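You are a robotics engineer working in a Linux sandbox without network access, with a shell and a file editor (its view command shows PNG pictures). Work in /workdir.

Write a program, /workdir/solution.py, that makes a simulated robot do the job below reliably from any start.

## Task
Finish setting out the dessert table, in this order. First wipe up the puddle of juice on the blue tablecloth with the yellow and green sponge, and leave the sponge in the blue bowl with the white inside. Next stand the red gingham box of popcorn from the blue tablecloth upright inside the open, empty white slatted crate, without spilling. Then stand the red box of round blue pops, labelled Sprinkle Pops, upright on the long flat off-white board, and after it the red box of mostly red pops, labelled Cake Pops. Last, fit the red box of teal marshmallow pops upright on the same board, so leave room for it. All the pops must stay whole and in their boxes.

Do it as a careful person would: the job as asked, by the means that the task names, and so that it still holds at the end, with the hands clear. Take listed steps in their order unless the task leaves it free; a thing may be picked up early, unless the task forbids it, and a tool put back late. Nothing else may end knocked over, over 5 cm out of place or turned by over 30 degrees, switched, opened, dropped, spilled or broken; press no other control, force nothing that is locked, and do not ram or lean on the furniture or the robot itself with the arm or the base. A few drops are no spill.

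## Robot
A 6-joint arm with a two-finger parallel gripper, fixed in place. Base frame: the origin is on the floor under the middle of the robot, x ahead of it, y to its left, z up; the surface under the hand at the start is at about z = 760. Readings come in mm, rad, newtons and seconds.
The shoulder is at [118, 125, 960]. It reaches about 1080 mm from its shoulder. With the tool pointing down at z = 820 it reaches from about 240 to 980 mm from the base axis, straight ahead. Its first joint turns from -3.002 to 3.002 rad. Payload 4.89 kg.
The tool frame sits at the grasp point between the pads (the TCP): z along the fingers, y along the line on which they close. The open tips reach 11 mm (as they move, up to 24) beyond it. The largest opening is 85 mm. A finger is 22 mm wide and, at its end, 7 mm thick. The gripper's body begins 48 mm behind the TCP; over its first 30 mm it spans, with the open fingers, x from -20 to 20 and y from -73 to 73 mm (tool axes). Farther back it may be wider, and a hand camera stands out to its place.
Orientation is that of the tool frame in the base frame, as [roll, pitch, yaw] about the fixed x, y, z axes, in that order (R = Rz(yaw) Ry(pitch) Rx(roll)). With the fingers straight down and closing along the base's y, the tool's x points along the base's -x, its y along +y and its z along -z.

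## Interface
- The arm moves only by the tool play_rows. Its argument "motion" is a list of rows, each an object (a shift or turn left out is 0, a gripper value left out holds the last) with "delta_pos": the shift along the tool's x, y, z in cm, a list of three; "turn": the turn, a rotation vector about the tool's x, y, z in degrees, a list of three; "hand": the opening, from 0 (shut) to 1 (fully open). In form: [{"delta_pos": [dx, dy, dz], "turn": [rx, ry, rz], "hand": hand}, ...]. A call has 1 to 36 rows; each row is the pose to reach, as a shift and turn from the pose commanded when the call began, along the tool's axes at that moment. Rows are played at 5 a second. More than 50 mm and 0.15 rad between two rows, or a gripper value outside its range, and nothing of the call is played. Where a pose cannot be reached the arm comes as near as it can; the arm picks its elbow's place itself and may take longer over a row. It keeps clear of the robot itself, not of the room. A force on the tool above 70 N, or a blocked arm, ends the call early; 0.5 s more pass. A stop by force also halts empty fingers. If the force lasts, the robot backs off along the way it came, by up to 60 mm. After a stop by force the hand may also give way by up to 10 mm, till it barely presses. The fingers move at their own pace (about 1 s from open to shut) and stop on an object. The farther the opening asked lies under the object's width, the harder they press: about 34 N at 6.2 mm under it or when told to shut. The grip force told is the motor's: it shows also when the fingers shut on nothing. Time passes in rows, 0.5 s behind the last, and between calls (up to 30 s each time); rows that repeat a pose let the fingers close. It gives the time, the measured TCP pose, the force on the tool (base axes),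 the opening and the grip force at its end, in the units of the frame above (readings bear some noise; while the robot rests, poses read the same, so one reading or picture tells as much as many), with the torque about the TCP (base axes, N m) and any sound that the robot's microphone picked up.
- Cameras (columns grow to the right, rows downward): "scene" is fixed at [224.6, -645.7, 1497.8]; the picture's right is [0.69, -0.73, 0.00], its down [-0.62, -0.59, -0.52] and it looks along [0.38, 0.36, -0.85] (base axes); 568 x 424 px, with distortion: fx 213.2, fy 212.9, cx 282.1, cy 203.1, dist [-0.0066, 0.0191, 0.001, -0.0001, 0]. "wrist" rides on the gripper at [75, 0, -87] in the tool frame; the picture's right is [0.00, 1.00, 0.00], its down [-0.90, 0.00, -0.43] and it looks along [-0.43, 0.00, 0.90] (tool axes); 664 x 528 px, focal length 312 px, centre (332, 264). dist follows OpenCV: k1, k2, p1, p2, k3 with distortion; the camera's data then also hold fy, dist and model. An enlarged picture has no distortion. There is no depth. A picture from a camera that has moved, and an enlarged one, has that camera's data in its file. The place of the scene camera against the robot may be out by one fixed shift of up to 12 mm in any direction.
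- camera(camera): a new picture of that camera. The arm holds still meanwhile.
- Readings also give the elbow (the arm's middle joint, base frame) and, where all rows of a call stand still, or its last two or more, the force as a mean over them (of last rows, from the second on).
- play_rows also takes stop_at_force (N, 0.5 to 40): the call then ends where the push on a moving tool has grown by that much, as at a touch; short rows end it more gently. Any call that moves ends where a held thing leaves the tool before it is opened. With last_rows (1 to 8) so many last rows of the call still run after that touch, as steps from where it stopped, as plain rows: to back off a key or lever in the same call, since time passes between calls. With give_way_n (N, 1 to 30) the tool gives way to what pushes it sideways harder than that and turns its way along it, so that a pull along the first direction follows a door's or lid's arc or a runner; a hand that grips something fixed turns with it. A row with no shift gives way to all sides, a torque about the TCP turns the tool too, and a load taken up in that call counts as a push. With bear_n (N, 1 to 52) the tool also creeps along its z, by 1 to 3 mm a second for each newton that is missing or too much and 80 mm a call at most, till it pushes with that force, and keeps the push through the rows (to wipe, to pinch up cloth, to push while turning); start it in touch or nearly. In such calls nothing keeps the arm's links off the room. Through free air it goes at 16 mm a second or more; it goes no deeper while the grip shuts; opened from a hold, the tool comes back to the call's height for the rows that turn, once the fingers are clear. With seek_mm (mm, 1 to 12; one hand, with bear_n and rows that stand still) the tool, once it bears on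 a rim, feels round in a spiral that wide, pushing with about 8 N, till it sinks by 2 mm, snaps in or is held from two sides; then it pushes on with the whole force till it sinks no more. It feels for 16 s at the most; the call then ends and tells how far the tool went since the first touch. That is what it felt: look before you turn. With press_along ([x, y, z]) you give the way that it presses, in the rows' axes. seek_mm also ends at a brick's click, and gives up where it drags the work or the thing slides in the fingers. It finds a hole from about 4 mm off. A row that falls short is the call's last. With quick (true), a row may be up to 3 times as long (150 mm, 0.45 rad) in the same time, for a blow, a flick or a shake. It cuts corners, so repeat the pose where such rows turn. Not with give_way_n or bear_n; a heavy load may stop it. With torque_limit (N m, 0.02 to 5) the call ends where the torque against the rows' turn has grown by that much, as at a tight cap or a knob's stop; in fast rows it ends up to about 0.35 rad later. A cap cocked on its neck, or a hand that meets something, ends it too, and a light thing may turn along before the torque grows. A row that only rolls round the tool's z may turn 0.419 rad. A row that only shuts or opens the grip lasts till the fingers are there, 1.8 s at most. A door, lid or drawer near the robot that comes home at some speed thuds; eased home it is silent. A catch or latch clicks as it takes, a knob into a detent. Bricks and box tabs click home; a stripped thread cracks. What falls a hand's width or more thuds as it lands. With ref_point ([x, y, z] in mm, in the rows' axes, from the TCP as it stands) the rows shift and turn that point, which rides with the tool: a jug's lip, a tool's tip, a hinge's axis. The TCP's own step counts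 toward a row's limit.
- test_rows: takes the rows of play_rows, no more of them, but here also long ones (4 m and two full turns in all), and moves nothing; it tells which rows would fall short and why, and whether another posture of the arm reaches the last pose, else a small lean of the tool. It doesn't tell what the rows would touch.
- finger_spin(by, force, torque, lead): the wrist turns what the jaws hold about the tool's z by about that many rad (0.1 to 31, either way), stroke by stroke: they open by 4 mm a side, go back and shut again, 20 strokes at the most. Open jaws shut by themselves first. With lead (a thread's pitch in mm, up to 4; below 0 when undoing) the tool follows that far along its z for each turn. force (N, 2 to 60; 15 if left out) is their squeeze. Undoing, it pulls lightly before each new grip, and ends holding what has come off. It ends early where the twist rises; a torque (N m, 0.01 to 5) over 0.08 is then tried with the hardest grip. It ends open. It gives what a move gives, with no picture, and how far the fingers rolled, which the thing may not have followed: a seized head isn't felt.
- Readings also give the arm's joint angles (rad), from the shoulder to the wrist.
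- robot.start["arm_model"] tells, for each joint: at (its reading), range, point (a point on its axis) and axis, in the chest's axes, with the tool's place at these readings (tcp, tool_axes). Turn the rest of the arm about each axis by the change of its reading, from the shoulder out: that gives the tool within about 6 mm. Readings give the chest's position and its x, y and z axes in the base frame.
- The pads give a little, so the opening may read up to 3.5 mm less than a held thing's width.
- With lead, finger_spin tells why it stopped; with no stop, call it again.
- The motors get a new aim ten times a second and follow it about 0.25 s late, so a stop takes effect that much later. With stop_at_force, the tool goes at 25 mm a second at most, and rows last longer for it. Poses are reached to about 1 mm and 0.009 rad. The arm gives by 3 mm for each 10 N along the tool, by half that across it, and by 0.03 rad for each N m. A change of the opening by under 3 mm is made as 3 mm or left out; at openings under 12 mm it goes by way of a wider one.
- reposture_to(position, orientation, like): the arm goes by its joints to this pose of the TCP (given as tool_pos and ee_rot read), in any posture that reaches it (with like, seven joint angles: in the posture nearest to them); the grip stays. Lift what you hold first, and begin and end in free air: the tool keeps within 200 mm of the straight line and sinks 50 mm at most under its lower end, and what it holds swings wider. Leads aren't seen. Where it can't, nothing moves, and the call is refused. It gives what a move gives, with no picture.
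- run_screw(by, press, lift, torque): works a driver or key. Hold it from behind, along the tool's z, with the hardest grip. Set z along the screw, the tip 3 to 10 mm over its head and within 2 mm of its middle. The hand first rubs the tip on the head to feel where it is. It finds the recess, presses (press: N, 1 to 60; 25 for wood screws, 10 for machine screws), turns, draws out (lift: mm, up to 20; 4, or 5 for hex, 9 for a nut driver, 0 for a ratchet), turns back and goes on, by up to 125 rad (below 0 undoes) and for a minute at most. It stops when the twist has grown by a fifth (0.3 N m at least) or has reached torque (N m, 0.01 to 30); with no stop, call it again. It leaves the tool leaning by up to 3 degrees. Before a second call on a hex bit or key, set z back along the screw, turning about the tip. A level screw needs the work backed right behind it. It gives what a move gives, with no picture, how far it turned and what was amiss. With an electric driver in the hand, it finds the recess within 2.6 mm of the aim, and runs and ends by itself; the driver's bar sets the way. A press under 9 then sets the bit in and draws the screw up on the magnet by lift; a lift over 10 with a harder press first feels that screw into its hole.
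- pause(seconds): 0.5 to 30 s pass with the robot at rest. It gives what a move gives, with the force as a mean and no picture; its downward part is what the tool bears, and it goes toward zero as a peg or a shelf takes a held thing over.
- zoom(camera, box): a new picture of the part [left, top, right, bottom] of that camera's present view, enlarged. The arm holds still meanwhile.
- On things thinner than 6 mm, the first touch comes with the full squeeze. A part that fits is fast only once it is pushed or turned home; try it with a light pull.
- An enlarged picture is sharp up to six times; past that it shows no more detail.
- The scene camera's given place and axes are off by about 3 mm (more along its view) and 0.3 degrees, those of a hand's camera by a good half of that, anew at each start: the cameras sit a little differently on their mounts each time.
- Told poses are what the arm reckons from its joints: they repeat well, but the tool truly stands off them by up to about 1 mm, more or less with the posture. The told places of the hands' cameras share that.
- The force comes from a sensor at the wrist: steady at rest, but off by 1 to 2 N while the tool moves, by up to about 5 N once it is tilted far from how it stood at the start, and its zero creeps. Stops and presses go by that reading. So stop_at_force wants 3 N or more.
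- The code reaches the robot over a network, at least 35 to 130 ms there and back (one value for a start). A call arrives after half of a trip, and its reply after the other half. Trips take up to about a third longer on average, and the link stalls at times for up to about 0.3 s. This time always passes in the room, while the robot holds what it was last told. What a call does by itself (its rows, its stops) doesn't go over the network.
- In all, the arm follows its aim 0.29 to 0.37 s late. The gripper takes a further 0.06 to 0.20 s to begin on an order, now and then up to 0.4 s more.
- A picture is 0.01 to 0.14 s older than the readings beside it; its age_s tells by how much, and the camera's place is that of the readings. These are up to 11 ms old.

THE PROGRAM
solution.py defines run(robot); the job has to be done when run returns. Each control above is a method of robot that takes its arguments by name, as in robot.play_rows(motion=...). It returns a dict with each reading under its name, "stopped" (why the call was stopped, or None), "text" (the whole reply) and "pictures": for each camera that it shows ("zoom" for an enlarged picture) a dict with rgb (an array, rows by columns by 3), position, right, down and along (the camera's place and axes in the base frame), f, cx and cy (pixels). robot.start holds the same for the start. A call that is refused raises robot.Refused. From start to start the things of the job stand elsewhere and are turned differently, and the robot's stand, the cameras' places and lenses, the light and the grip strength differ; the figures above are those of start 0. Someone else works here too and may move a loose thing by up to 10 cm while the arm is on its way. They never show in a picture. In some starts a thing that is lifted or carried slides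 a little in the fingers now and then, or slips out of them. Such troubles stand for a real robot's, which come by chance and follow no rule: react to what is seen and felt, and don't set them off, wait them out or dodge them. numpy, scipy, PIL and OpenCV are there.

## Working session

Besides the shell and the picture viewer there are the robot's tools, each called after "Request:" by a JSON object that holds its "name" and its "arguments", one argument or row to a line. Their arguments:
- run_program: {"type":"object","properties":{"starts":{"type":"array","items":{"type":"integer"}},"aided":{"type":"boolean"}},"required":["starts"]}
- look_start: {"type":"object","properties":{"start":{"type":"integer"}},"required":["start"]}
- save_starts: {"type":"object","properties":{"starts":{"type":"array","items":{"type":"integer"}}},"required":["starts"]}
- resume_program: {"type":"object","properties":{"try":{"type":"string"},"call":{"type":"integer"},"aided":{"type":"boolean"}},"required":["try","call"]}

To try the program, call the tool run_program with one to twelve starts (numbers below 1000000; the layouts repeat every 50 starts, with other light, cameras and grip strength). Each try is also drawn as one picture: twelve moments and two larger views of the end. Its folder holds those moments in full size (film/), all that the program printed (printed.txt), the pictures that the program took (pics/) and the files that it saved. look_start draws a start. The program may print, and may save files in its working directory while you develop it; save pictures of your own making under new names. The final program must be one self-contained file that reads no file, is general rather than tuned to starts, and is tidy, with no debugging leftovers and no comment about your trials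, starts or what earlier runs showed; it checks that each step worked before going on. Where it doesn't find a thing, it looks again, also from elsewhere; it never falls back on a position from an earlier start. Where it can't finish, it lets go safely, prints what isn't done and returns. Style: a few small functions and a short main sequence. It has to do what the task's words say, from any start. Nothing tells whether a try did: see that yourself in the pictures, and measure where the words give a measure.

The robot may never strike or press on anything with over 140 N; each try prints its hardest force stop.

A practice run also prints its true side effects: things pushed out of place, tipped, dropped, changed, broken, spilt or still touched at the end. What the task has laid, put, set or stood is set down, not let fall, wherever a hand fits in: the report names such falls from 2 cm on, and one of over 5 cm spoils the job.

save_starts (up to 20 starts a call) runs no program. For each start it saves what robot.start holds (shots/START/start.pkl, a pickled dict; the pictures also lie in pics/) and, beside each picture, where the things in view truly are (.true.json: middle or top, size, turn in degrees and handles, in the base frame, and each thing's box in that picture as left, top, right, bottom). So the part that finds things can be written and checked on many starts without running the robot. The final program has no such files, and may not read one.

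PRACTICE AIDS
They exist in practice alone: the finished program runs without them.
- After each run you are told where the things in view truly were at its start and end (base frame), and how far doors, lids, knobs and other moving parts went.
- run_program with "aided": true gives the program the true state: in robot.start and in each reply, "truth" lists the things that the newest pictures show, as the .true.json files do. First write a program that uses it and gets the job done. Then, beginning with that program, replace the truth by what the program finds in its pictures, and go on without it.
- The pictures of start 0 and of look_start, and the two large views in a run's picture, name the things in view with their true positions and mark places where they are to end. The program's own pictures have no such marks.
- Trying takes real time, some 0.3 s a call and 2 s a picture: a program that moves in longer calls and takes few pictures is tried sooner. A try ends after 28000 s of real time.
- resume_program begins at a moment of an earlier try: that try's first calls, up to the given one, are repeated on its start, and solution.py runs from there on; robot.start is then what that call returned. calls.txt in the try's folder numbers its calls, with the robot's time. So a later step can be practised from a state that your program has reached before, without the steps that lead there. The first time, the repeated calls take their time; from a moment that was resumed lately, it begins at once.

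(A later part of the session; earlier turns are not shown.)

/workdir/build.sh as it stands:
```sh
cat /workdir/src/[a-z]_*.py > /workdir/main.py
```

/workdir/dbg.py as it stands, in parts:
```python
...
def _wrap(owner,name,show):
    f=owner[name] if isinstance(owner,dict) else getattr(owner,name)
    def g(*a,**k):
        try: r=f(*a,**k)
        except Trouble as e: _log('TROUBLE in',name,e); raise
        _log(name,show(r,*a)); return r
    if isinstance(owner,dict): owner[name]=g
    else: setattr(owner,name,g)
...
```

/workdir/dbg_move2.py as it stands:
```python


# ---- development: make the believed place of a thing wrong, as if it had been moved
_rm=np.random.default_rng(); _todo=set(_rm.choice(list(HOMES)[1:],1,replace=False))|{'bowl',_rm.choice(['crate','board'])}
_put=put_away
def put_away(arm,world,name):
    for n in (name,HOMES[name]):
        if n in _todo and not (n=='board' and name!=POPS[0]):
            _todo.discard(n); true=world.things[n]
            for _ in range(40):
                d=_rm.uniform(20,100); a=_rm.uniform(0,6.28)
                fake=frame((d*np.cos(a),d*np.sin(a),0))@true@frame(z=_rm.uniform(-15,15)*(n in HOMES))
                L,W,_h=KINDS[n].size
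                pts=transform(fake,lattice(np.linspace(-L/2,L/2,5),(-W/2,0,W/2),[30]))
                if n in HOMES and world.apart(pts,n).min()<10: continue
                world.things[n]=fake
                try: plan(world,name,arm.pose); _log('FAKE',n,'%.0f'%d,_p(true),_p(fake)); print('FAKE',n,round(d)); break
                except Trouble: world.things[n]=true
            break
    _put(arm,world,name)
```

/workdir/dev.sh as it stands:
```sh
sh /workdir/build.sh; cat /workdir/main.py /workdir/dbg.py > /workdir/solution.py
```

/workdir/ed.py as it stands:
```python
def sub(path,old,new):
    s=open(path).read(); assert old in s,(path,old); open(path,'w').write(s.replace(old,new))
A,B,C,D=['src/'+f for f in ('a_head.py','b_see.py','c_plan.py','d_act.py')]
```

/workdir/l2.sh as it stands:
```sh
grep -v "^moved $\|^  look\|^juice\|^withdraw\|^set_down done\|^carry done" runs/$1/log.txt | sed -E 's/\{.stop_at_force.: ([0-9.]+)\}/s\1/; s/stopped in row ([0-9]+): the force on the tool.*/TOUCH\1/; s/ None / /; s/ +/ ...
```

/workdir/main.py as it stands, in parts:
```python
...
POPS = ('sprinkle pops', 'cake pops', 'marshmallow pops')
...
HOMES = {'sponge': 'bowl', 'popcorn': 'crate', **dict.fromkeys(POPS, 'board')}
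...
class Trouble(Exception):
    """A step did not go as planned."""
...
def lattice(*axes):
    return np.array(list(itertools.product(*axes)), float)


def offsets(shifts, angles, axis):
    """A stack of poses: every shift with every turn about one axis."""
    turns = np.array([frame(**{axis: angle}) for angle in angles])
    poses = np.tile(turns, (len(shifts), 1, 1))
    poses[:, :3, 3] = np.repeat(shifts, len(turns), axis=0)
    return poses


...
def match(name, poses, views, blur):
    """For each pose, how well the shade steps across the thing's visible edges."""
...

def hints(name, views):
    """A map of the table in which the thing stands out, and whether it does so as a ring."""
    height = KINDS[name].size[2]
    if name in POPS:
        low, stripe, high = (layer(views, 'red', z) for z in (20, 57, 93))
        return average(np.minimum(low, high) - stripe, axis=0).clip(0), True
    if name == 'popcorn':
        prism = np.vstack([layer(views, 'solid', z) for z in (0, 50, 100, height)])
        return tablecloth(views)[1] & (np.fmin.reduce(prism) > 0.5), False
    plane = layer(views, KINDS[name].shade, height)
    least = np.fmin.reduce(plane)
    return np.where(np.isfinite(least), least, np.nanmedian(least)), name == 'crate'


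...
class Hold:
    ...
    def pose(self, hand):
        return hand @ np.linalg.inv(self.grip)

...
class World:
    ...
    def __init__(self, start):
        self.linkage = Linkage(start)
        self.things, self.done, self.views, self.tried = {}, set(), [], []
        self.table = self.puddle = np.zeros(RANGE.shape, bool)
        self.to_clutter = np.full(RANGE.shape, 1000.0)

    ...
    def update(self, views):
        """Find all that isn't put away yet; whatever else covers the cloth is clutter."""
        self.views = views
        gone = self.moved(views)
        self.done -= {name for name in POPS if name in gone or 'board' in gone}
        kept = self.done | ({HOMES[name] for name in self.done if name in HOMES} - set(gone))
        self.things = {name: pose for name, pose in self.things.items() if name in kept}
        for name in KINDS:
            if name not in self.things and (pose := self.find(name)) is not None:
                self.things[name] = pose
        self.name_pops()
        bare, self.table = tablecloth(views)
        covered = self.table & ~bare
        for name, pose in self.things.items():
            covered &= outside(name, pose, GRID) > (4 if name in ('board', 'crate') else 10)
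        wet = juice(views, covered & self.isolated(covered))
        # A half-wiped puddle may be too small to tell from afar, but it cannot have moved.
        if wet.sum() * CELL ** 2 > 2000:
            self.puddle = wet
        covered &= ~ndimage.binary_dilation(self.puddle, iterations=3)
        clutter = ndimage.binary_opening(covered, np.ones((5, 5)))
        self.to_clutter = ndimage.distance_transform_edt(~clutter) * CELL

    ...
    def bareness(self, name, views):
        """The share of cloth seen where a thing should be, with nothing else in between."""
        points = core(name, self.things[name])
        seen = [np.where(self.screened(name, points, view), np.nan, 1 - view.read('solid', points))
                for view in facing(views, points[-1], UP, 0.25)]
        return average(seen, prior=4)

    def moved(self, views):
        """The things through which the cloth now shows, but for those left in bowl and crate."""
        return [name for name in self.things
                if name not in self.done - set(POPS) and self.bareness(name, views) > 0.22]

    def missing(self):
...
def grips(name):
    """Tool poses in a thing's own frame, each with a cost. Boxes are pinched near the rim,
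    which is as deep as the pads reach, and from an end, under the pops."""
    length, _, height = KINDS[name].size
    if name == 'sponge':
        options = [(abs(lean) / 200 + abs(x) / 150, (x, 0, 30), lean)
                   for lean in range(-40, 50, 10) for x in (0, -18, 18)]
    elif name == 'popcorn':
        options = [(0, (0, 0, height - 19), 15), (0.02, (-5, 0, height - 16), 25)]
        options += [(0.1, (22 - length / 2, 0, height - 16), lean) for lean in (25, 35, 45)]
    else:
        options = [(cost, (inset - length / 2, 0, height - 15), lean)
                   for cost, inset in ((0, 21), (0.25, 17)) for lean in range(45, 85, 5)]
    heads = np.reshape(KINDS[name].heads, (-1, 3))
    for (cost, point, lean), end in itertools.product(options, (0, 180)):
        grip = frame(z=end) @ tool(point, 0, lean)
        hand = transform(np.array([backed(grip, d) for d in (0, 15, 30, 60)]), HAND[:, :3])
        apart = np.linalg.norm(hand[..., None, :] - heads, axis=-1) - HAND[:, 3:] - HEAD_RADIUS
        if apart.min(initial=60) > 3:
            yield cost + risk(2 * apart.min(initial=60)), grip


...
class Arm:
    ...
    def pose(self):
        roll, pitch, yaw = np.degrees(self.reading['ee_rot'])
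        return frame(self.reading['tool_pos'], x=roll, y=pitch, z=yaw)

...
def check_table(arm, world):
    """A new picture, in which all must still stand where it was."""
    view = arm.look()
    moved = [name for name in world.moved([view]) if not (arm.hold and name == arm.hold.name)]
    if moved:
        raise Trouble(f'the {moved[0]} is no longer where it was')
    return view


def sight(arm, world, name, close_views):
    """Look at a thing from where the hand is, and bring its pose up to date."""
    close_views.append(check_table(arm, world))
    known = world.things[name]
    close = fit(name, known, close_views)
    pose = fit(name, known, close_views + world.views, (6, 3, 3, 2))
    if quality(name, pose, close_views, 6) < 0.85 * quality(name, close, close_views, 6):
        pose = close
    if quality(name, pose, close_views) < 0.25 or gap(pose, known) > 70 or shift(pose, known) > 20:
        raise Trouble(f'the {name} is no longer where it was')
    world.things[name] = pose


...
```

```bash
cd /workdir; cat > e63.py <<'EOF'
from ed import *
sub(B,'''def hints(name, views):''','''def better_elsewhere(name, pose, views):
    """Whether a thing matches the views clearly better some way off than near its pose."""
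    span = range(-100, 101, 10)
    poses = pose @ offsets(lattice(span, span, [0]), (-6, 0, 6), 'z')
    off = np.linalg.norm(poses[:, :3, 3] - pose[:3, 3], axis=1) > 25
    scores = match(name, poses, views, 12)
    return scores[off].max() > scores[~off].max() + 0.15


def hints(name, views):''')
sub(C,"""        self.things, self.done, self.views, self.tried = {}, set(), [], []
""","""        self.things, self.done, self.lost = {}, set(), set()
        self.views, self.latest, self.tried = [], [], []
""")
sub(C,"""        self.views = views
        gone = self.moved(views)
""","""        gone = self.lost | set(self.moved(views))
        self.views, self.lost = views, set()
""")
sub(C,"if name in HOMES} - set(gone))","if name in HOMES} - gone)")
sub(C,"""        \"\"\"The things through which the cloth now shows, but for those left in bowl and crate.\"\"\"
        return [name for name in self.things
                if name not in self.done - set(POPS) and self.bareness(name, views) > 0.22]
""","""        \"\"\"The things through which the cloth newly shows, but for those in bowl and crate.\"\"\"
        exempt = self.lost | (self.done - set(POPS))
        return [name for name in self.things
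                if name not in exempt and self.bareness(name, views) > 0.22]

    def lose(self, name):
        \"\"\"Break off, since a thing has to be found anew.\"\"\"
        self.lost.add(name)
        raise Trouble(f'the {name} is no longer where it was')
""")
sub(D,"""    moved = [name for name in world.moved([view]) if not (arm.hold and name == arm.hold.name)]
    if moved:
        raise Trouble(f'the {moved[0]} is no longer where it was')
    return view
""","""    world.latest = [*world.latest[-2:], view]
    if moved := world.moved([view]):
        world.lose(moved[0])
    return view
""")
sub(D,"""        raise Trouble(f'the {name} is no longer where it was')
    world.things[name] = pose
""","""        world.lose(name)
    world.things[name] = pose
""")
sub(D,"""    if name == 'sponge':
        sight(arm, world, 'bowl', [])
""","""    if better_elsewhere(HOMES[name], world.things[HOMES[name]], world.latest):
        world.lose(HOMES[name])
""")
EOF
python e63.py; sh build.sh; awk 'length>100' main.py; grep -n "things.pop\|things\[name\] = " main.py
cat >> dbg.py <<'EOF'
def _be(r,name,pose,views):
    span=range(-100,101,10); poses=pose@offsets(lattice(span,span,[0]),(-6,0,6),'z')
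    off=np.linalg.norm(poses[:,:3,3]-pose[:3,3],axis=1)>25; m=match(name,poses,views,12)
    return '%s %d %.2f'%(name,r,m[off].max()-m[~off].max())
_wrap(_G,'better_elsewhere',_be)
EOF
sh dev.sh; cat dbg_move2.py >> solution.py
```

```text
649:        poses = [self.things.pop(name) for name in names if name in self.things]
653:            self.things[name] = label_forward(fit(name, pose, self.views), self.views)
664:                self.things[name] = pose
1046:    world.things[name] = pose
1067:    arm.hold = Hold(name, world.things.pop(name), arm.pose)
1175:    world.things[name] = spot
1188:    world.things[name] = pose
```

Request:
{"name": "run_program", "arguments": {
  "starts": [911,912,914,915,916,917,918,919]
}}

```text
start 911: the program ran to its end; ended at 726 s after 322 calls; force stops 0; side effects: none; picture: runs/045_start911/film.png
truly, at the start (base frame, mm): sponge middle [267.0, -280.0, 776.0]; spare bowl top [711.0, 140.0, 768.0], turned 128.0 degrees; gingham popcorn box middle [228.0, -518.0, 842.0], turned 175.0 degrees; sprinkle pop box middle [615.0, -403.0, 816.0], turned -135.0 degrees; long white board middle [839.0, -517.0, 764.0], turned -135.0 degrees; cake pop box middle [707.0, -240.0, 816.0], turned -135.0 degrees; marshmallow pop box middle [403.0, -403.0, 816.0], turned -135.0 degrees; marshmallow pop middle [359.0, -428.0, 864.0], turned -134.0 degrees; marshmallow pop middle [388.0, -440.0, 865.0], turned -136.0 degrees; marshmallow pop middle [404.0, -425.0, 868.0], turned -135.0 degrees; marshmallow pop middle [376.0, -411.0, 859.0], turned -134.0 degrees; marshmallow pop middle [391.0, -395.0, 865.0], turned -135.0 degrees; marshmallow pop middle [420.0, -408.0, 866.0], turned -135.0 degrees; marshmallow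 pop middle [407.0, -378.0, 864.0], turned -135.0 degrees; marshmallow pop middle [436.0, -392.0, 862.0], turned -134.0 degrees; marshmallow pop middle [425.0, -362.0, 859.0], turned -136.0 degrees
truly, at the end (base frame, mm): sponge middle [712.0, 142.0, 784.0]; spare bowl top [711.0, 140.0, 768.0], turned 128.0 degrees; gingham popcorn box middle [578.0, -833.0, 848.0], turned -66.0 degrees; sprinkle pop box middle [759.0, -601.0, 825.0], turned 134.0 degrees; long white board middle [839.0, -517.0, 764.0], turned -135.0 degrees; cake pop box middle [924.0, -432.0, 825.0], turned 134.0 degrees; marshmallow pop box middle [841.0, -513.0, 825.0], turned 135.0 degrees; blue sprinkle cake pop middle [731.0, -604.0, 882.0], turned 134.0 degrees; blue sprinkle cake pop middle [753.0, -627.0, 883.0], turned 135.0 degrees; blue sprinkle cake pop middle [750.0, -571.0, 873.0], turned 130.0 degrees; blue sprinkle cake pop middle [774.0, -649.0, 884.0], turned 136.0 degrees; chocolate cake pop middle [773.0, -594.0, 869.0], turned 134.0 degrees; marshmallow pop middle [804.0, -498.0, 874.0], turned 134.0 degrees; marshmallow pop middle [819.0, -514.0, 877.0], turned 136.0 degrees; marshmallow pop middle [835.0, -530.0, 874.0], turned 135.0 degrees; marshmallow pop middle [816.0, -469.0, 873.0], turned 135.0 degrees
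truly, parts that move: right medium pinwheel vanes turns from 0 (shut) to 360 (open) degrees: 0 at the start, 0 to 0 on the way, 0 at the end
FAKE bowl 67
Looking again: the bowl is no longer where it was.
FAKE popcorn 36
Looking again: the popcorn is no longer where it was.
FAKE board 68
Looking again: the board is no longer where it was.
The dessert table is set out.

start 912: the program ran to its end; ended at 566 s after 256 calls; force stops 0; side effects: none; picture: runs/045_start912/film.png
truly, at the start (base frame, mm): sponge middle [331.0, -252.0, 776.0]; spare bowl top [618.0, -28.0, 768.0], turned -44.0 degrees; gingham popcorn box middle [183.0, -561.0, 842.0], turned -2.0 degrees; sprinkle pop box middle [651.0, -438.0, 816.0], turned -135.0 degrees; long white board middle [874.0, -553.0, 764.0], turned -135.0 degrees; cake pop box middle [743.0, -276.0, 816.0], turned -135.0 degrees; marshmallow pop box middle [439.0, -438.0, 816.0], turned -135.0 degrees; serving bowl middle [618.0, -28.0, 810.0], turned -44.0 degrees; red cake pop middle [765.0, -233.0, 861.0], turned -136.0 degrees; red cake pop middle [736.0, -263.0, 855.0], turned -135.0 degrees
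truly, at the end (base frame, mm): sponge middle [619.0, -29.0, 784.0]; gingham popcorn box middle [612.0, -867.0, 848.0], turned 114.0 degrees; sprinkle pop box middle [795.0, -635.0, 825.0], turned 135.0 degrees; long white board middle [874.0, -553.0, 764.0], turned -135.0 degrees; cake pop box middle [962.0, -471.0, 825.0], turned 134.0 degrees; marshmallow pop box middle [879.0, -552.0, 825.0], turned 135.0 degrees; blue sprinkle cake pop middle [766.0, -639.0, 882.0], turned 134.0 degrees; blue sprinkle cake pop middle [785.0, -605.0, 873.0], turned 136.0 degrees; blue sprinkle cake pop middle [788.0, -662.0, 883.0], turned 135.0 degrees; marshmallow pop middle [842.0, -536.0, 874.0], turned 134.0 degrees; blue sprinkle cake pop middle [810.0, -683.0, 884.0], turned 136.0 degrees; chocolate cake pop middle [808.0, -629.0, 869.0], turned 135.0 degrees; marshmallow pop middle [857.0, -552.0, 877.0], turned 135.0 degrees; marshmallow pop middle [855.0, -507.0, 873.0], turned 136.0 degrees; wrapped sailboat biscuit middle [631.0, -680.0, 831.0], turned -168.0 degrees; marshmallow pop middle [874.0, -568.0, 875.0], turned 135.0 degrees
truly, parts that move: right medium pinwheel vanes turns from 0 (shut) to 360 (open) degrees: 0 at the start, 0 to 0 on the way, 0 at the end
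FAKE bowl 33
Looking again: the bowl is no longer where it was.
FAKE popcorn 66
Looking again: the popcorn is no longer where it was.
FAKE board 77
Looking again: the board is no longer where it was.
The dessert table is set out.

start 914: the program ran to its end; ended at 717 s after 331 calls; force stops 0; side effects: none; picture: runs/045_start914/film.png
truly, at the start (base frame, mm): sponge middle [360.0, -258.0, 776.0]; spare bowl top [677.0, 117.0, 768.0], turned -39.0 degrees; gingham popcorn box middle [28.0, -476.0, 842.0], turned -25.0 degrees; right popcorn crate top [577.0, -832.0, 766.0], turned -157.0 degrees; sprinkle pop box middle [615.0, -403.0, 816.0], turned -135.0 degrees; long white board middle [839.0, -517.0, 764.0], turned -135.0 degrees; cake pop box middle [707.0, -240.0, 816.0], turned -135.0 degrees; marshmallow pop box middle [403.0, -403.0, 816.0], turned -135.0 degrees; red cake pop middle [730.0, -197.0, 861.0], turned -136.0 degrees; red cake pop middle [700.0, -227.0, 855.0], turned -135.0 degrees; red cake pop middle [722.0, -249.0, 864.0], turned -135.0 degrees; red cake pop middle [747.0, -224.0, 862.0], turned -134.0 degrees; blue sprinkle cake pop middle [697.0, -274.0, 863.0], turned -136.0 degrees; marshmallow pop middle [425.0, -362.0, 859.0], turned -136.0 degrees; blue sprinkle cake pop middle [663.0, -388.0, 875.0], turned -134.0 degrees; serving bowl middle [677.0, 117.0, 810.0], turned -39.0 degrees
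truly, at the end (base frame, mm): sponge middle [676.0, 113.0, 784.0]; gingham popcorn box middle [576.0, -832.0, 848.0], turned 114.0 degrees; sprinkle pop box middle [758.0, -601.0, 825.0], turned 134.0 degrees; long white board middle [839.0, -517.0, 764.0], turned -135.0 degrees; cake pop box middle [925.0, -434.0, 825.0], turned 135.0 degrees; marshmallow pop box middle [842.0, -515.0, 825.0], turned 136.0 degrees; blue sprinkle cake pop middle [730.0, -605.0, 882.0], turned 134.0 degrees; blue sprinkle cake pop middle [752.0, -628.0, 883.0], turned 135.0 degrees; blue sprinkle cake pop middle [749.0, -571.0, 873.0], turned 136.0 degrees; blue sprinkle cake pop middle [773.0, -649.0, 884.0], turned 135.0 degrees; chocolate cake pop middle [772.0, -595.0, 869.0], turned 134.0 degrees; marshmallow pop middle [805.0, -500.0, 874.0], turned 135.0 degrees; marshmallow pop middle [820.0, -516.0, 877.0], turned 136.0 degrees; marshmallow pop middle [816.0, -471.0, 873.0], turned 137.0 degrees; marshmallow pop middle [837.0, -532.0, 874.0], turned 136.0 degrees; wrapped sailboat biscuit middle [595.0, -645.0, 831.0], turned -168.0 degrees
truly, parts that move: right medium pinwheel vanes turns from 0 (shut) to 360 (open) degrees: 0 at the start, 0 to 0 on the way, 0 at the end
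FAKE bowl 92
Looking again: the bowl is no longer where it was.
FAKE crate 81
Looking again: the popcorn would not go down on its spot.
FAKE sprinkle pops 51
Looking again: the sprinkle pops is no longer where it was.
The dessert table is set out.

start 915: the program ran to its end; ended at 710 s after 299 calls; force stops 0; side effects: none; picture: runs/045_start915/film.png
truly, at the start (base frame, mm): sponge middle [513.0, -332.0, 776.0]; spare bowl top [721.0, 28.0, 768.0], turned -135.0 degrees; gingham popcorn box middle [306.0, -398.0, 842.0], turned -51.0 degrees; sprinkle pop box middle [651.0, -438.0, 816.0], turned -135.0 degrees; long white board middle [874.0, -553.0, 764.0], turned -135.0 degrees; cake pop box middle [743.0, -276.0, 816.0], turned -135.0 degrees; marshmallow pop box middle [439.0, -438.0, 816.0], turned -135.0 degrees; marshmallow pop middle [426.0, -430.0, 865.0], turned -135.0 degrees; marshmallow pop middle [394.0, -463.0, 864.0], turned -134.0 degrees; marshmallow pop middle [439.0, -460.0, 868.0], turned -135.0 degrees; marshmallow pop middle [423.0, -475.0, 865.0], turned -136.0 degrees; marshmallow pop middle [443.0, -414.0, 864.0], turned -135.0 degrees; marshmallow pop middle [411.0, -446.0, 859.0], turned -134.0 degrees; marshmallow pop middle [455.0, -444.0, 866.0], turned -135.0 degrees; marshmallow pop middle [472.0, -427.0, 862.0], turned -134.0 degrees; marshmallow pop middle [460.0, -397.0, 859.0], turned -136.0 degrees
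truly, at the end (base frame, mm): sponge middle [720.0, 22.0, 785.0]; spare bowl top [721.0, 28.0, 768.0], turned -135.0 degrees; gingham popcorn box middle [528.0, -899.0, 848.0], turned -66.0 degrees; right popcorn crate top [612.0, -868.0, 766.0], turned -157.0 degrees; sprinkle pop box middle [790.0, -638.0, 825.0], turned 133.0 degrees; long white board middle [874.0, -553.0, 764.0], turned -135.0 degrees; cake pop box middle [955.0, -471.0, 825.0], turned 134.0 degrees; marshmallow pop box middle [870.0, -552.0, 825.0], turned 136.0 degrees; blue sprinkle cake pop middle [761.0, -641.0, 882.0], turned 133.0 degrees; blue sprinkle cake pop middle [781.0, -608.0, 873.0], turned 144.0 degrees; blue sprinkle cake pop middle [783.0, -665.0, 883.0], turned 134.0 degrees; marshmallow pop middle [833.0, -538.0, 874.0], turned 135.0 degrees; blue sprinkle cake pop middle [804.0, -686.0, 884.0], turned 134.0 degrees; chocolate cake pop middle [803.0, -632.0, 869.0], turned 133.0 degrees; marshmallow pop middle [848.0, -553.0, 877.0], turned 137.0 degrees; marshmallow pop middle [844.0, -508.0, 873.0], turned 137.0 degrees
truly, parts that move: right medium pinwheel vanes turns from 0 (shut) to 360 (open) degrees: 0 at the start, 0 to 0 on the way, 0 at the end
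FAKE bowl 93
Looking again: the bowl is no longer where it was.
While letting go: there is no free way for the sponge.
While letting go: there is no free way for the sponge.
While letting go: there is no free way for the sponge.
While letting go: there is no free way for the sponge.
While letting go: there is no free way for the sponge.
FAKE popcorn 92
Looking again: the popcorn is no longer where it was.
FAKE crate 26
Looking again: the crate is no longer where it was.
The dessert table is set out.

start 916: the program ran to its end; ended at 720 s after 314 calls; force stops 0; side effects: none; picture: runs/045_start916/film.png
truly, at the start (base frame, mm): sponge middle [383.0, -92.0, 776.0]; spare bowl top [686.0, 64.0, 768.0], turned -135.0 degrees; gingham popcorn box middle [129.0, -353.0, 842.0], turned -51.0 degrees; sprinkle pop box middle [615.0, -403.0, 816.0], turned -135.0 degrees; long white board middle [839.0, -517.0, 764.0], turned -135.0 degrees; cake pop box middle [707.0, -240.0, 816.0], turned -135.0 degrees; marshmallow pop box middle [403.0, -403.0, 816.0], turned -135.0 degrees; blue sprinkle cake pop middle [697.0, -274.0, 863.0], turned -136.0 degrees; red cake pop middle [700.0, -227.0, 855.0], turned -135.0 degrees; red cake pop middle [722.0, -249.0, 864.0], turned -135.0 degrees; blue sprinkle cake pop middle [663.0, -388.0, 875.0], turned -134.0 degrees; red cake pop middle [730.0, -197.0, 861.0], turned -136.0 degrees; chocolate cake pop middle [609.0, -389.0, 860.0], turned -135.0 degrees; red cake pop middle [747.0, -224.0, 862.0], turned -134.0 degrees; blue sprinkle cake pop middle [642.0, -409.0, 874.0], turned -135.0 degrees; blue sprinkle cake pop middle [585.0, -413.0, 864.0], turned -134.0 degrees
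truly, at the end (base frame, mm): sponge middle [683.0, 60.0, 784.0]; gingham popcorn box middle [582.0, -832.0, 848.0], turned 113.0 degrees; sprinkle pop box middle [755.0, -600.0, 825.0], turned 131.0 degrees; long white board middle [839.0, -517.0, 764.0], turned -135.0 degrees; cake pop box middle [925.0, -436.0, 825.0], turned 133.0 degrees; marshmallow pop box middle [841.0, -517.0, 825.0], turned 133.0 degrees; blue sprinkle cake pop middle [727.0, -602.0, 882.0], turned 131.0 degrees; blue sprinkle cake pop middle [747.0, -626.0, 883.0], turned 132.0 degrees; blue sprinkle cake pop middle [748.0, -569.0, 873.0], turned 130.0 degrees; blue sprinkle cake pop middle [768.0, -648.0, 884.0], turned 133.0 degrees; chocolate cake pop middle [769.0, -594.0, 869.0], turned 131.0 degrees; marshmallow pop middle [805.0, -501.0, 874.0], turned 133.0 degrees; marshmallow pop middle [819.0, -518.0, 877.0], turned 134.0 degrees; marshmallow pop middle [835.0, -534.0, 874.0], turned 134.0 degrees; marshmallow pop middle [818.0, -472.0, 873.0], turned 135.0 degrees; wrapped sailboat biscuit middle [595.0, -645.0, 831.0], turned -168.0 degrees
FAKE bowl 39
Looking again: the bowl is no longer where it was.
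FAKE sprinkle pops 98
Looking again: the sprinkle pops is no longer where it was.
FAKE board 49
Looking again: the board is no longer where it was.
The dessert table is set out.

start 917: the program ran to its end; ended at 520 s after 231 calls; force stops 0; side effects: none; picture: runs/045_start917/film.png
truly, at the start (base frame, mm): sponge middle [210.0, -323.0, 776.0]; spare bowl top [603.0, 26.0, 768.0], turned 128.0 degrees; gingham popcorn box middle [187.0, -535.0, 842.0], turned -149.0 degrees; right popcorn crate top [577.0, -832.0, 766.0], turned -157.0 degrees; sprinkle pop box middle [615.0, -403.0, 816.0], turned -135.0 degrees; long white board middle [839.0, -517.0, 764.0], turned -135.0 degrees; cake pop box middle [707.0, -240.0, 816.0], turned -135.0 degrees; marshmallow pop box middle [403.0, -403.0, 816.0], turned -135.0 degrees; serving bowl middle [603.0, 26.0, 810.0], turned 128.0 degrees; red cake pop middle [730.0, -197.0, 861.0], turned -136.0 degrees
truly, at the end (base frame, mm): sponge middle [600.0, 23.0, 784.0]; spare bowl top [603.0, 26.0, 768.0], turned 128.0 degrees; gingham popcorn box middle [544.0, -850.0, 848.0], turned -67.0 degrees; right popcorn crate top [577.0, -832.0, 766.0], turned -157.0 degrees; sprinkle pop box middle [760.0, -603.0, 825.0], turned 136.0 degrees; long white board middle [839.0, -517.0, 764.0], turned -135.0 degrees; cake pop box middle [926.0, -437.0, 825.0], turned 135.0 degrees; marshmallow pop box middle [841.0, -518.0, 825.0], turned 136.0 degrees; blue sprinkle cake pop middle [731.0, -607.0, 882.0], turned 136.0 degrees; blue sprinkle cake pop middle [754.0, -629.0, 883.0], turned 136.0 degrees; blue sprinkle cake pop middle [749.0, -574.0, 873.0], turned 136.0 degrees; blue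 sprinkle cake pop middle [776.0, -650.0, 884.0], turned 138.0 degrees; chocolate cake pop middle [773.0, -596.0, 869.0], turned 136.0 degrees; marshmallow pop middle [805.0, -503.0, 874.0], turned 135.0 degrees; marshmallow pop middle [820.0, -519.0, 877.0], turned 136.0 degrees; marshmallow pop middle [837.0, -535.0, 875.0], turned 136.0 degrees
truly, parts that move: right medium pinwheel vanes turns from 0 (shut) to 360 (open) degrees: 0 at the start, 0 to 0 on the way, 0 at the end
FAKE bowl 77
Looking again: the bowl is no longer where it was.
FAKE crate 38
FAKE sprinkle pops 25
Looking again: the sprinkle pops is no longer where it was.
The dessert table is set out.

start 918: the program ran to its end; ended at 640 s after 294 calls; force stops 0; side effects: none; picture: runs/045_start918/film.png
truly, at the start (base frame, mm): sponge middle [453.0, 60.0, 776.0]; spare bowl top [422.0, 647.0, 768.0], turned -88.0 degrees; gingham popcorn box middle [342.0, -260.0, 842.0], turned 74.0 degrees; sprinkle pop box middle [720.0, 200.0, 816.0], turned -90.0 degrees; long white board middle [959.0, 277.0, 764.0], turned -90.0 degrees; cake pop box middle [670.0, 380.0, 816.0], turned -90.0 degrees; marshmallow pop box middle [570.0, 50.0, 816.0], turned -90.0 degrees; marshmallow pop middle [556.0, 1.0, 864.0], turned -89.0 degrees; marshmallow pop middle [585.0, 13.0, 865.0], turned -91.0 degrees; wrapped lifebuoy biscuit middle [694.0, -287.0, 831.0], turned -119.0 degrees; marshmallow pop middle [556.0, 25.0, 859.0], turned -89.0 degrees; wrapped lifebuoy biscuit middle [695.0, -286.0, 813.0], turned -122.0 degrees; marshmallow pop middle [586.0, 35.0, 868.0], turned -90.0 degrees; striped menu card middle [677.0, -154.0, 799.0], turned -121.0 degrees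; marshmallow pop middle [556.0, 47.0, 865.0], turned -90.0 degrees; wrapped sailboat biscuit middle [695.0, -287.0, 795.0], turned -123.0 degrees
truly, at the end (base frame, mm): sponge middle [426.0, 645.0, 784.0]; spare bowl top [422.0, 647.0, 768.0], turned -88.0 degrees; gingham popcorn box middle [991.0, -124.0, 848.0], turned 159.0 degrees; sprinkle pop box middle [961.0, 160.0, 825.0], turned 179.0 degrees; long white board middle [959.0, 277.0, 764.0], turned -90.0 degrees; cake pop box middle [962.0, 397.0, 825.0], turned 179.0 degrees; marshmallow pop box middle [962.0, 277.0, 825.0], turned 178.0 degrees; blue sprinkle cake pop middle [944.0, 137.0, 882.0], turned 179.0 degrees; blue sprinkle cake pop middle [975.0, 137.0, 883.0], turned 180.0 degrees; blue sprinkle cake pop middle [933.0, 175.0, 873.0], turned 180.0 degrees; blue sprinkle cake pop middle [1006.0, 137.0, 884.0], turned -179.0 degrees; chocolate cake pop middle [967.0, 174.0, 869.0], turned 179.0 degrees; marshmallow pop middle [924.0, 263.0, 874.0], turned 177.0 degrees; marshmallow pop middle [946.0, 262.0, 877.0], turned 178.0 degrees; marshmallow pop middle [969.0, 261.0, 874.0], turned 178.0 degrees; marshmallow pop middle [913.0, 293.0, 873.0], turned 178.0 degrees
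truly, parts that move: right medium pinwheel vanes turns from 0 (shut) to 360 (open) degrees: 0 at the start, 0 to 0 on the way, 0 at the end; right large pinwheel vanes turns from 0 (shut) to 360 (open) degrees: -0 at the start, -0 to -0 on the way, -0 at the end; right small pinwheel vanes turns from 0 (shut) to 360 (open) degrees: 0 at the start, 0 to 0 on the way, 0 at the end
FAKE bowl 50
Looking again: the bowl is no longer where it was.
FAKE sprinkle pops 48
Looking again: the sprinkle pops is no longer where it was.
FAKE board 63
Looking again: the board is no longer where it was.
The dessert table is set out.

start 919: the program ran to its end; ended at 647 s after 286 calls; force stops 0; side effects: none; picture: runs/045_start919/film.png
truly, at the start (base frame, mm): sponge middle [263.0, -335.0, 776.0]; spare bowl top [674.0, 87.0, 768.0], turned 51.0 degrees; gingham popcorn box middle [97.0, -497.0, 842.0], turned -8.0 degrees; sprinkle pop box middle [615.0, -403.0, 816.0], turned -135.0 degrees; long white board middle [839.0, -517.0, 764.0], turned -135.0 degrees; cake pop box middle [707.0, -240.0, 816.0], turned -135.0 degrees; marshmallow pop box middle [403.0, -403.0, 816.0], turned -135.0 degrees; red cake pop middle [730.0, -197.0, 861.0], turned -136.0 degrees; red cake pop middle [700.0, -227.0, 855.0], turned -135.0 degrees; red cake pop middle [722.0, -249.0, 864.0], turned -135.0 degrees; red cake pop middle [747.0, -224.0, 862.0], turned -134.0 degrees; blue sprinkle cake pop middle [697.0, -274.0, 863.0], turned -136.0 degrees; blue sprinkle cake pop middle [663.0, -388.0, 875.0], turned -134.0 degrees; chocolate cake pop middle [609.0, -389.0, 860.0], turned -135.0 degrees; blue sprinkle cake pop middle [642.0, -409.0, 874.0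], turned -135.0 degrees; blue sprinkle cake pop middle [585.0, -413.0, 864.0], turned -134.0 degrees
truly, at the end (base frame, mm): sponge middle [677.0, 85.0, 784.0]; gingham popcorn box middle [578.0, -834.0, 848.0], turned 114.0 degrees; sprinkle pop box middle [756.0, -601.0, 825.0], turned 134.0 degrees; long white board middle [839.0, -517.0, 764.0], turned -135.0 degrees; cake pop box middle [921.0, -434.0, 825.0], turned 136.0 degrees; marshmallow pop box middle [837.0, -516.0, 825.0], turned 135.0 degrees; blue sprinkle cake pop middle [727.0, -605.0, 882.0], turned 134.0 degrees; blue sprinkle cake pop middle [749.0, -628.0, 883.0], turned 135.0 degrees; blue sprinkle cake pop middle [746.0, -571.0, 873.0], turned 137.0 degrees; blue sprinkle cake pop middle [770.0, -650.0, 884.0], turned 136.0 degrees; chocolate cake pop middle [769.0, -595.0, 869.0], turned 134.0 degrees; marshmallow pop middle [800.0, -501.0, 874.0], turned 134.0 degrees; marshmallow pop middle [815.0, -517.0, 877.0], turned 136.0 degrees; marshmallow pop middle [831.0, -533.0, 874.0], turned 135.0 degrees; marshmallow pop middle [812.0, -472.0, 873.0], turned 136.0 degrees; wrapped sailboat biscuit middle [595.0, -645.0, 831.0], turned -168.0 degrees
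FAKE bowl 67
Looking again: the bowl is no longer where it was.
FAKE board 55
Looking again: the board is no longer where it was.
FAKE cake pops 69
Looking again: the cake pops is no longer where it was.
The dessert table is set out.
```

```bash
cd /workdir; sh l2.sh 045_start915 170 | sed -n 1,62p; grep -h "^better_elsewhere" runs/045*/log.txt | awk '{print $2,$3,$4}' | sort | awk '{a[$1" "$2]=a[$1" "$2]" "$3} END{for(k in a) print k,a[k]}'
```

```text
update popc(309 -396 760 126.6)0.38 mars(440 -436 760 44.3)0.52 cake(741 -275 760 46.0)0.56 spri(648 -437 760 46.0)0.55 puddle 8768
plan sponge lean 20 x 0 spot (631 63 768 -120.0) access 23 26
FAKE bowl 93 (718 29 760 0.0) (631 63 760 0.0)
plan sponge lean 20 x 0 spot (631 63 768 -120.0) access 23 26
 play 19 s5 [ 505. -251.6 1073. ] F [ 1.2 0.5 -0.6] w 85.3 0.0 
 play 19 s5 [ 503.9 -250.6 1006. ] F [ 0.9 0.4 -0.3] w 85.3 0.1 
sight sponge(514 -328 760 97.9) q 0.64
sight sponge(514 -328 760 97.9) q 0.77
sight sponge(514 -328 760 97.9) q 0.84
 play 14 s7 [ 514.1 -328. 789.6] F [1.2 0.3 0.2] w 85.3 0.1 
 play 1 46 {} [ 514.4 -327.8 791.7] F [0.4 0.8 3.7] w 47.7 6.3 
 play 1 42.95 {} [ 514.5 -327.7 791.7] F [0.4 1.2 4.6] w 44.3 7.5 
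grasp done t=83
pick done t=83
 play 16 s4.5 [ 467.8 -154.2 793.4] F [-0.1 0.4 2.7] w 45.1 6.9 TOUCH12
 play 20 {'bear_n': 6} [ 469.7 -154.4 790.3] F [ 3.6 -1.1 5.2] w 45.1 6.8 
 play 23 {'bear_n': 6} [ 456.1 -195.5 789.7] F [ 4.3 -0.9 5.1] w 44.7 7.4 
wipe done t=117
moved bow 0.20
better_elsewhere bowl 1 0.65
TROUBLE in carry there is no free way for the sponge
TROUBLE in carry there is no free way for the sponge
TROUBLE in carry there is no free way for the sponge
TROUBLE in carry there is no free way for the sponge
TROUBLE in carry there is no free way for the sponge
 play 26 s4.5 [635.3 72.7 906.1] F [ 0.9 -0.4 0.2] w 44.3 5.8 
 play 26 s4.5 [635.3 72.4 889.9] F [ 1.2 -1.5 2.8] w 44.3 6.8 TOUCH7
 play 1 85.0 {} [635.6 73. 888.3] F [ 0.7 0. -0.2] w 85.3 0.1 
moved bow 0.33
update popc(309 -396 760 127.4)0.36 mars(440 -438 760 43.9)0.50 spri(651 -438 760 44.9)0.64 cake(743 -274 760 44.2)0.62 puddle 0
plan sponge lean 0 x 0 spot (722 24 768 60.0) access 6 29
 play 30 s5 [ 700. 31.7 1029.8] F [ 0.7 -0.2 0.2] w 85.3 0.0 
 play 30 s5 [700.2 32.1 917.4] F [ 0.7 0. -0.2] w 85.3 0.0 
sight sponge(699 32 768 50.0) q 0.66
sight sponge(699 32 768 50.0) q 0.78
 play 14 s7 [699.7 31.3 798.8] F [0.8 0. 0.4] w 85.3 0.0 
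 play 1 46 {} [699.8 31.2 798.9] F [ 0.7 -0.3 2. ] w 47.2 7.1 
 play 1 42.95 {} [699.8 31. 799.1] F [ 0.9 -0.1 1.9] w 45.1 6.9 
 play 1 39.900000000000006 {} [699.2 31. 799.1] F [0.9 0. 1.7] w 42.0 7.9 
grasp done t=214
pick done t=214
better_elsewhere bowl 0 -0.32
 play 5 s4.5 [722.1 23.7 807.4] F [ 0.7 -0.4 -0.2] w 42.0 6.8 
 play 14 s4.5 [722.8 24.1 797.5] F [ 0.2 -0.6 2.3] w 42.0 7.5 TOUCH10
 play 1 85.0 {} [722.5 24. 796.3] F [ 0.5 0.2 -0.2] w 85.3 0.1 
confirm sponge(720 23 768 59.2) 0.68
plan popcorn lean 35 x -31 spot (611 -862 766 -66.4) access 50 30
FAKE popcorn 92 (309 -396 760 127.4) (218 -379 760 124.0)
plan popcorn lean 35 x -31 spot (611 -862 766 -66.4) access 50 30
moved pop 0.52 mar 0.08
TROUBLE in pick the popcorn is no longer where it was
 play 1 85.0 {} [ 309.8 -513.7 1140.1] F [-0.6 0.7 0.9] w 85.3 0.1 
moved pop 0.85
update popc(309 -397 760 128.1)0.41 mars(440 -438 760 44.6)0.48 cake(743 -274 760 45.1)0.60 spri(651 -436 760 44.7)0.61 puddle 0
TROUBLE in plan there is no room to move the popcorn
TROUBLE in plan there is no room to move the popcorn
plan popcorn lean 25 x 31 spot (504 -887 766 113.5) access 58 30
FAKE crate 26 (610 -864 760 23.5) (587 -851 760 23.5)
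plan popcorn lean 25 x 31 spot (504 -887 766 113.5) access 58 30
 play 8 s5 [ 230.1 -296.3 1115.5] F [0.7 0.3 0.1] w 85.3 0.0 
sight popcorn(308 -398 760 129.5) q 0.43
sight popcorn(309 -398 760 129.5) q 0.47
board 0  -0.01 -0.01 -0.04 -0.04 -0.05 -0.05 -0.05 -0.06 -0.10 -0.10 -0.12 -0.12 -0.13 -0.13 -0.13 -0.13 -0.13 -0.13 -0.13 -0.15 -0.15 -0.15 -0.15 0.08 0.13
bowl 0  -0.32 -0.32 -0.33 -0.36 -0.41 -0.41 -0.44 -0.52
board 1  0.20
bowl 1  0.43 0.50 0.65
crate 0  -0.01 -0.04 -0.05 -0.08 -0.10 -0.15 0.01 0.05 0.08
crate 1  0.20
```

```bash
cd /workdir; for r in runs/045*; do echo $r; grep "^better_elsewhere [bc][or][a]\|^FAKE [bc][or]a\|^update" $r/log.txt | sed -E 's/^update.*(crat\([^)]*\))[0-9.]+ (boar\([^)]*\)).*/U \2/; s/^update.*(boar\([^)]*\)).*/U \1/; s/better_elsewhere //; s/^(FAKE [a-z]+ [0-9]+).*/\1/' | tr '\n' ';'; echo; done
```

```text
runs/045_start911
U boar(840 -513 760 45.0);U boar(844 -517 760 44.9);U boar(840 -513 760 45.0);crate 0 -0.05;FAKE board 68;board 1 0.20;U boar(840 -512 760 45.2);board 0 -0.10;board 0 -0.05;board 0 -0.15;
runs/045_start912
U boar(878 -554 760 44.9);U boar(878 -552 760 45.1);U boar(874 -549 760 45.6);crate 0 -0.10;FAKE board 77;U boar(878 -552 760 44.6);board 0 -0.12;board 0 0.08;board 0 -0.13;
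runs/045_start914
U boar(842 -516 760 45.0);U boar(841 -517 760 45.0);FAKE crate 81;crate 0 0.05;U boar(842 -517 760 44.9);crate 0 0.01;U boar(841 -516 760 45.0);board 0 -0.13;board 0 -0.01;board 0 -0.12;
runs/045_start915
U boar(873 -555 760 45.2);U boar(874 -554 760 45.0);U boar(874 -547 760 45.2);FAKE crate 26;crate 1 0.20;U boar(873 -555 760 45.2);crate 0 -0.15;board 0 -0.13;board 0 -0.04;board 0 -0.13;
runs/045_start916
U boar(840 -516 760 44.5);U boar(840 -515 760 45.0);crate 0 -0.04;U boar(844 -513 760 45.0);FAKE board 49;board 0 0.13;U boar(840 -515 760 44.1);board 0 -0.01;board 0 -0.06;board 0 -0.15;
runs/045_start917
U boar(840 -518 760 44.8);U boar(840 -517 760 45.0);FAKE crate 38;crate 0 0.08;U boar(840 -518 760 45.0);board 0 -0.13;board 0 -0.05;board 0 -0.15;
runs/045_start918
U boar(958 279 760 90.0);U boar(958 278 760 90.0);crate 0 -0.01;U boar(958 279 760 90.2);FAKE board 63;U boar(958 279 760 90.0);board 0 -0.10;board 0 -0.04;board 0 -0.13;
runs/045_start919
U boar(840 -516 760 45.5);U boar(841 -517 760 44.8);crate 0 -0.08;FAKE board 55;U boar(838 -516 760 44.9);board 0 -0.13;U boar(838 -516 760 44.9);board 0 -0.05;board 0 -0.15;
```

```bash
cd /workdir; python - <<'EOF'
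from ed import *
sub(B,"scores[~off].max() + 0.15","scores[~off].max() + 0.2")
EOF
sh build.sh; cp main.py solution.py; python -m pyflakes solution.py 2>/dev/null; python -c "import solution"; awk 'length>100' solution.py; grep -n "open(\|pickle\|truth\|_log" solution.py; diff good_039.py solution.py
```

```text
329a330,338
> def better_elsewhere(name, pose, views):
>     """Whether a thing matches the views clearly better some way off than near its pose."""
>     span = range(-100, 101, 10)
>     poses = pose @ offsets(lattice(span, span, [0]), (-6, 0, 6), 'z')
>     off = np.linalg.norm(poses[:, :3, 3] - pose[:3, 3], axis=1) > 25
>     scores = match(name, poses, views, 12)
>     return scores[off].max() > scores[~off].max() + 0.2
> 
> 
367c376
<     """Points well inside a thing: as long as it stands there, they hide the cloth."""
---
>     """Points inside a thing: as long as it stands there, they hide the cloth."""
370c379
<         return transform(pose, lattice((-75, 0, 75), (-75, 0, 75), [height]))
---
>         return transform(pose, faces(name)[0][::2] * (0.9, 0.9, 1))
372c381,382
<     x, y = length / 2 - width / 5, width / 2 - width / 5
---
>     inset = 30 if name == 'crate' else 13
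>     x, y = length / 2 - inset, width / 2 - inset
606c616,617
<         self.things, self.done, self.views, self.tried = {}, set(), [], []
---
>         self.things, self.done, self.lost = {}, set(), set()
>         self.views, self.latest, self.tried = [], [], []
646,649c657,660
<         self.views = views
<         gone = self.moved(views)
<         self.done -= {name for name, home in HOMES.items() if name in gone or home in gone}
<         kept = self.done | {HOMES[name] for name in self.done if name in HOMES}
---
>         gone = self.lost | set(self.moved(views))
>         self.views, self.lost = views, set()
>         self.done -= {name for name in POPS if name in gone or 'board' in gone}
>         kept = self.done | ({HOMES[name] for name in self.done if name in HOMES} - gone)
659c670,673
<         self.puddle = juice(views, covered & self.isolated(covered))
---
>         wet = juice(views, covered & self.isolated(covered))
>         # A half-wiped puddle may be too small to tell from afar, but it cannot have moved.
>         if wet.sum() * CELL ** 2 > 2000:
>             self.puddle = wet
684,686c698,706
<         """The things through which the cloth now shows."""
<         return [name for name in self.things if self.bareness(name, views) > 0.22
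<                 and not (name == 'sponge' and name in self.done)]
---
>         """The things through which the cloth newly shows, but for those in bowl and crate."""
>         exempt = self.lost | (self.done - set(POPS))
>         return [name for name in self.things
>                 if name not in exempt and self.bareness(name, views) > 0.22]
> 
>     def lose(self, name):
>         """Break off, since a thing has to be found anew."""
>         self.lost.add(name)
>         raise Trouble(f'the {name} is no longer where it was')
1010,1012c1030,1032
<     moved = [name for name in world.moved([view]) if not (arm.hold and name == arm.hold.name)]
<     if moved:
<         raise Trouble(f'the {moved[0]} is no longer where it was')
---
>     world.latest = [*world.latest[-2:], view]
>     if moved := world.moved([view]):
>         world.lose(moved[0])
1025c1045
<         raise Trouble(f'the {name} is no longer where it was')
---
>         world.lose(name)
1060c1080
<     arm.move(entry)
---
>     arm.move(entry, speed=20, stop_at_force=5)
1177a1198,1199
>     if better_elsewhere(HOMES[name], world.things[HOMES[name]], world.latest):
>         world.lose(HOMES[name])
```

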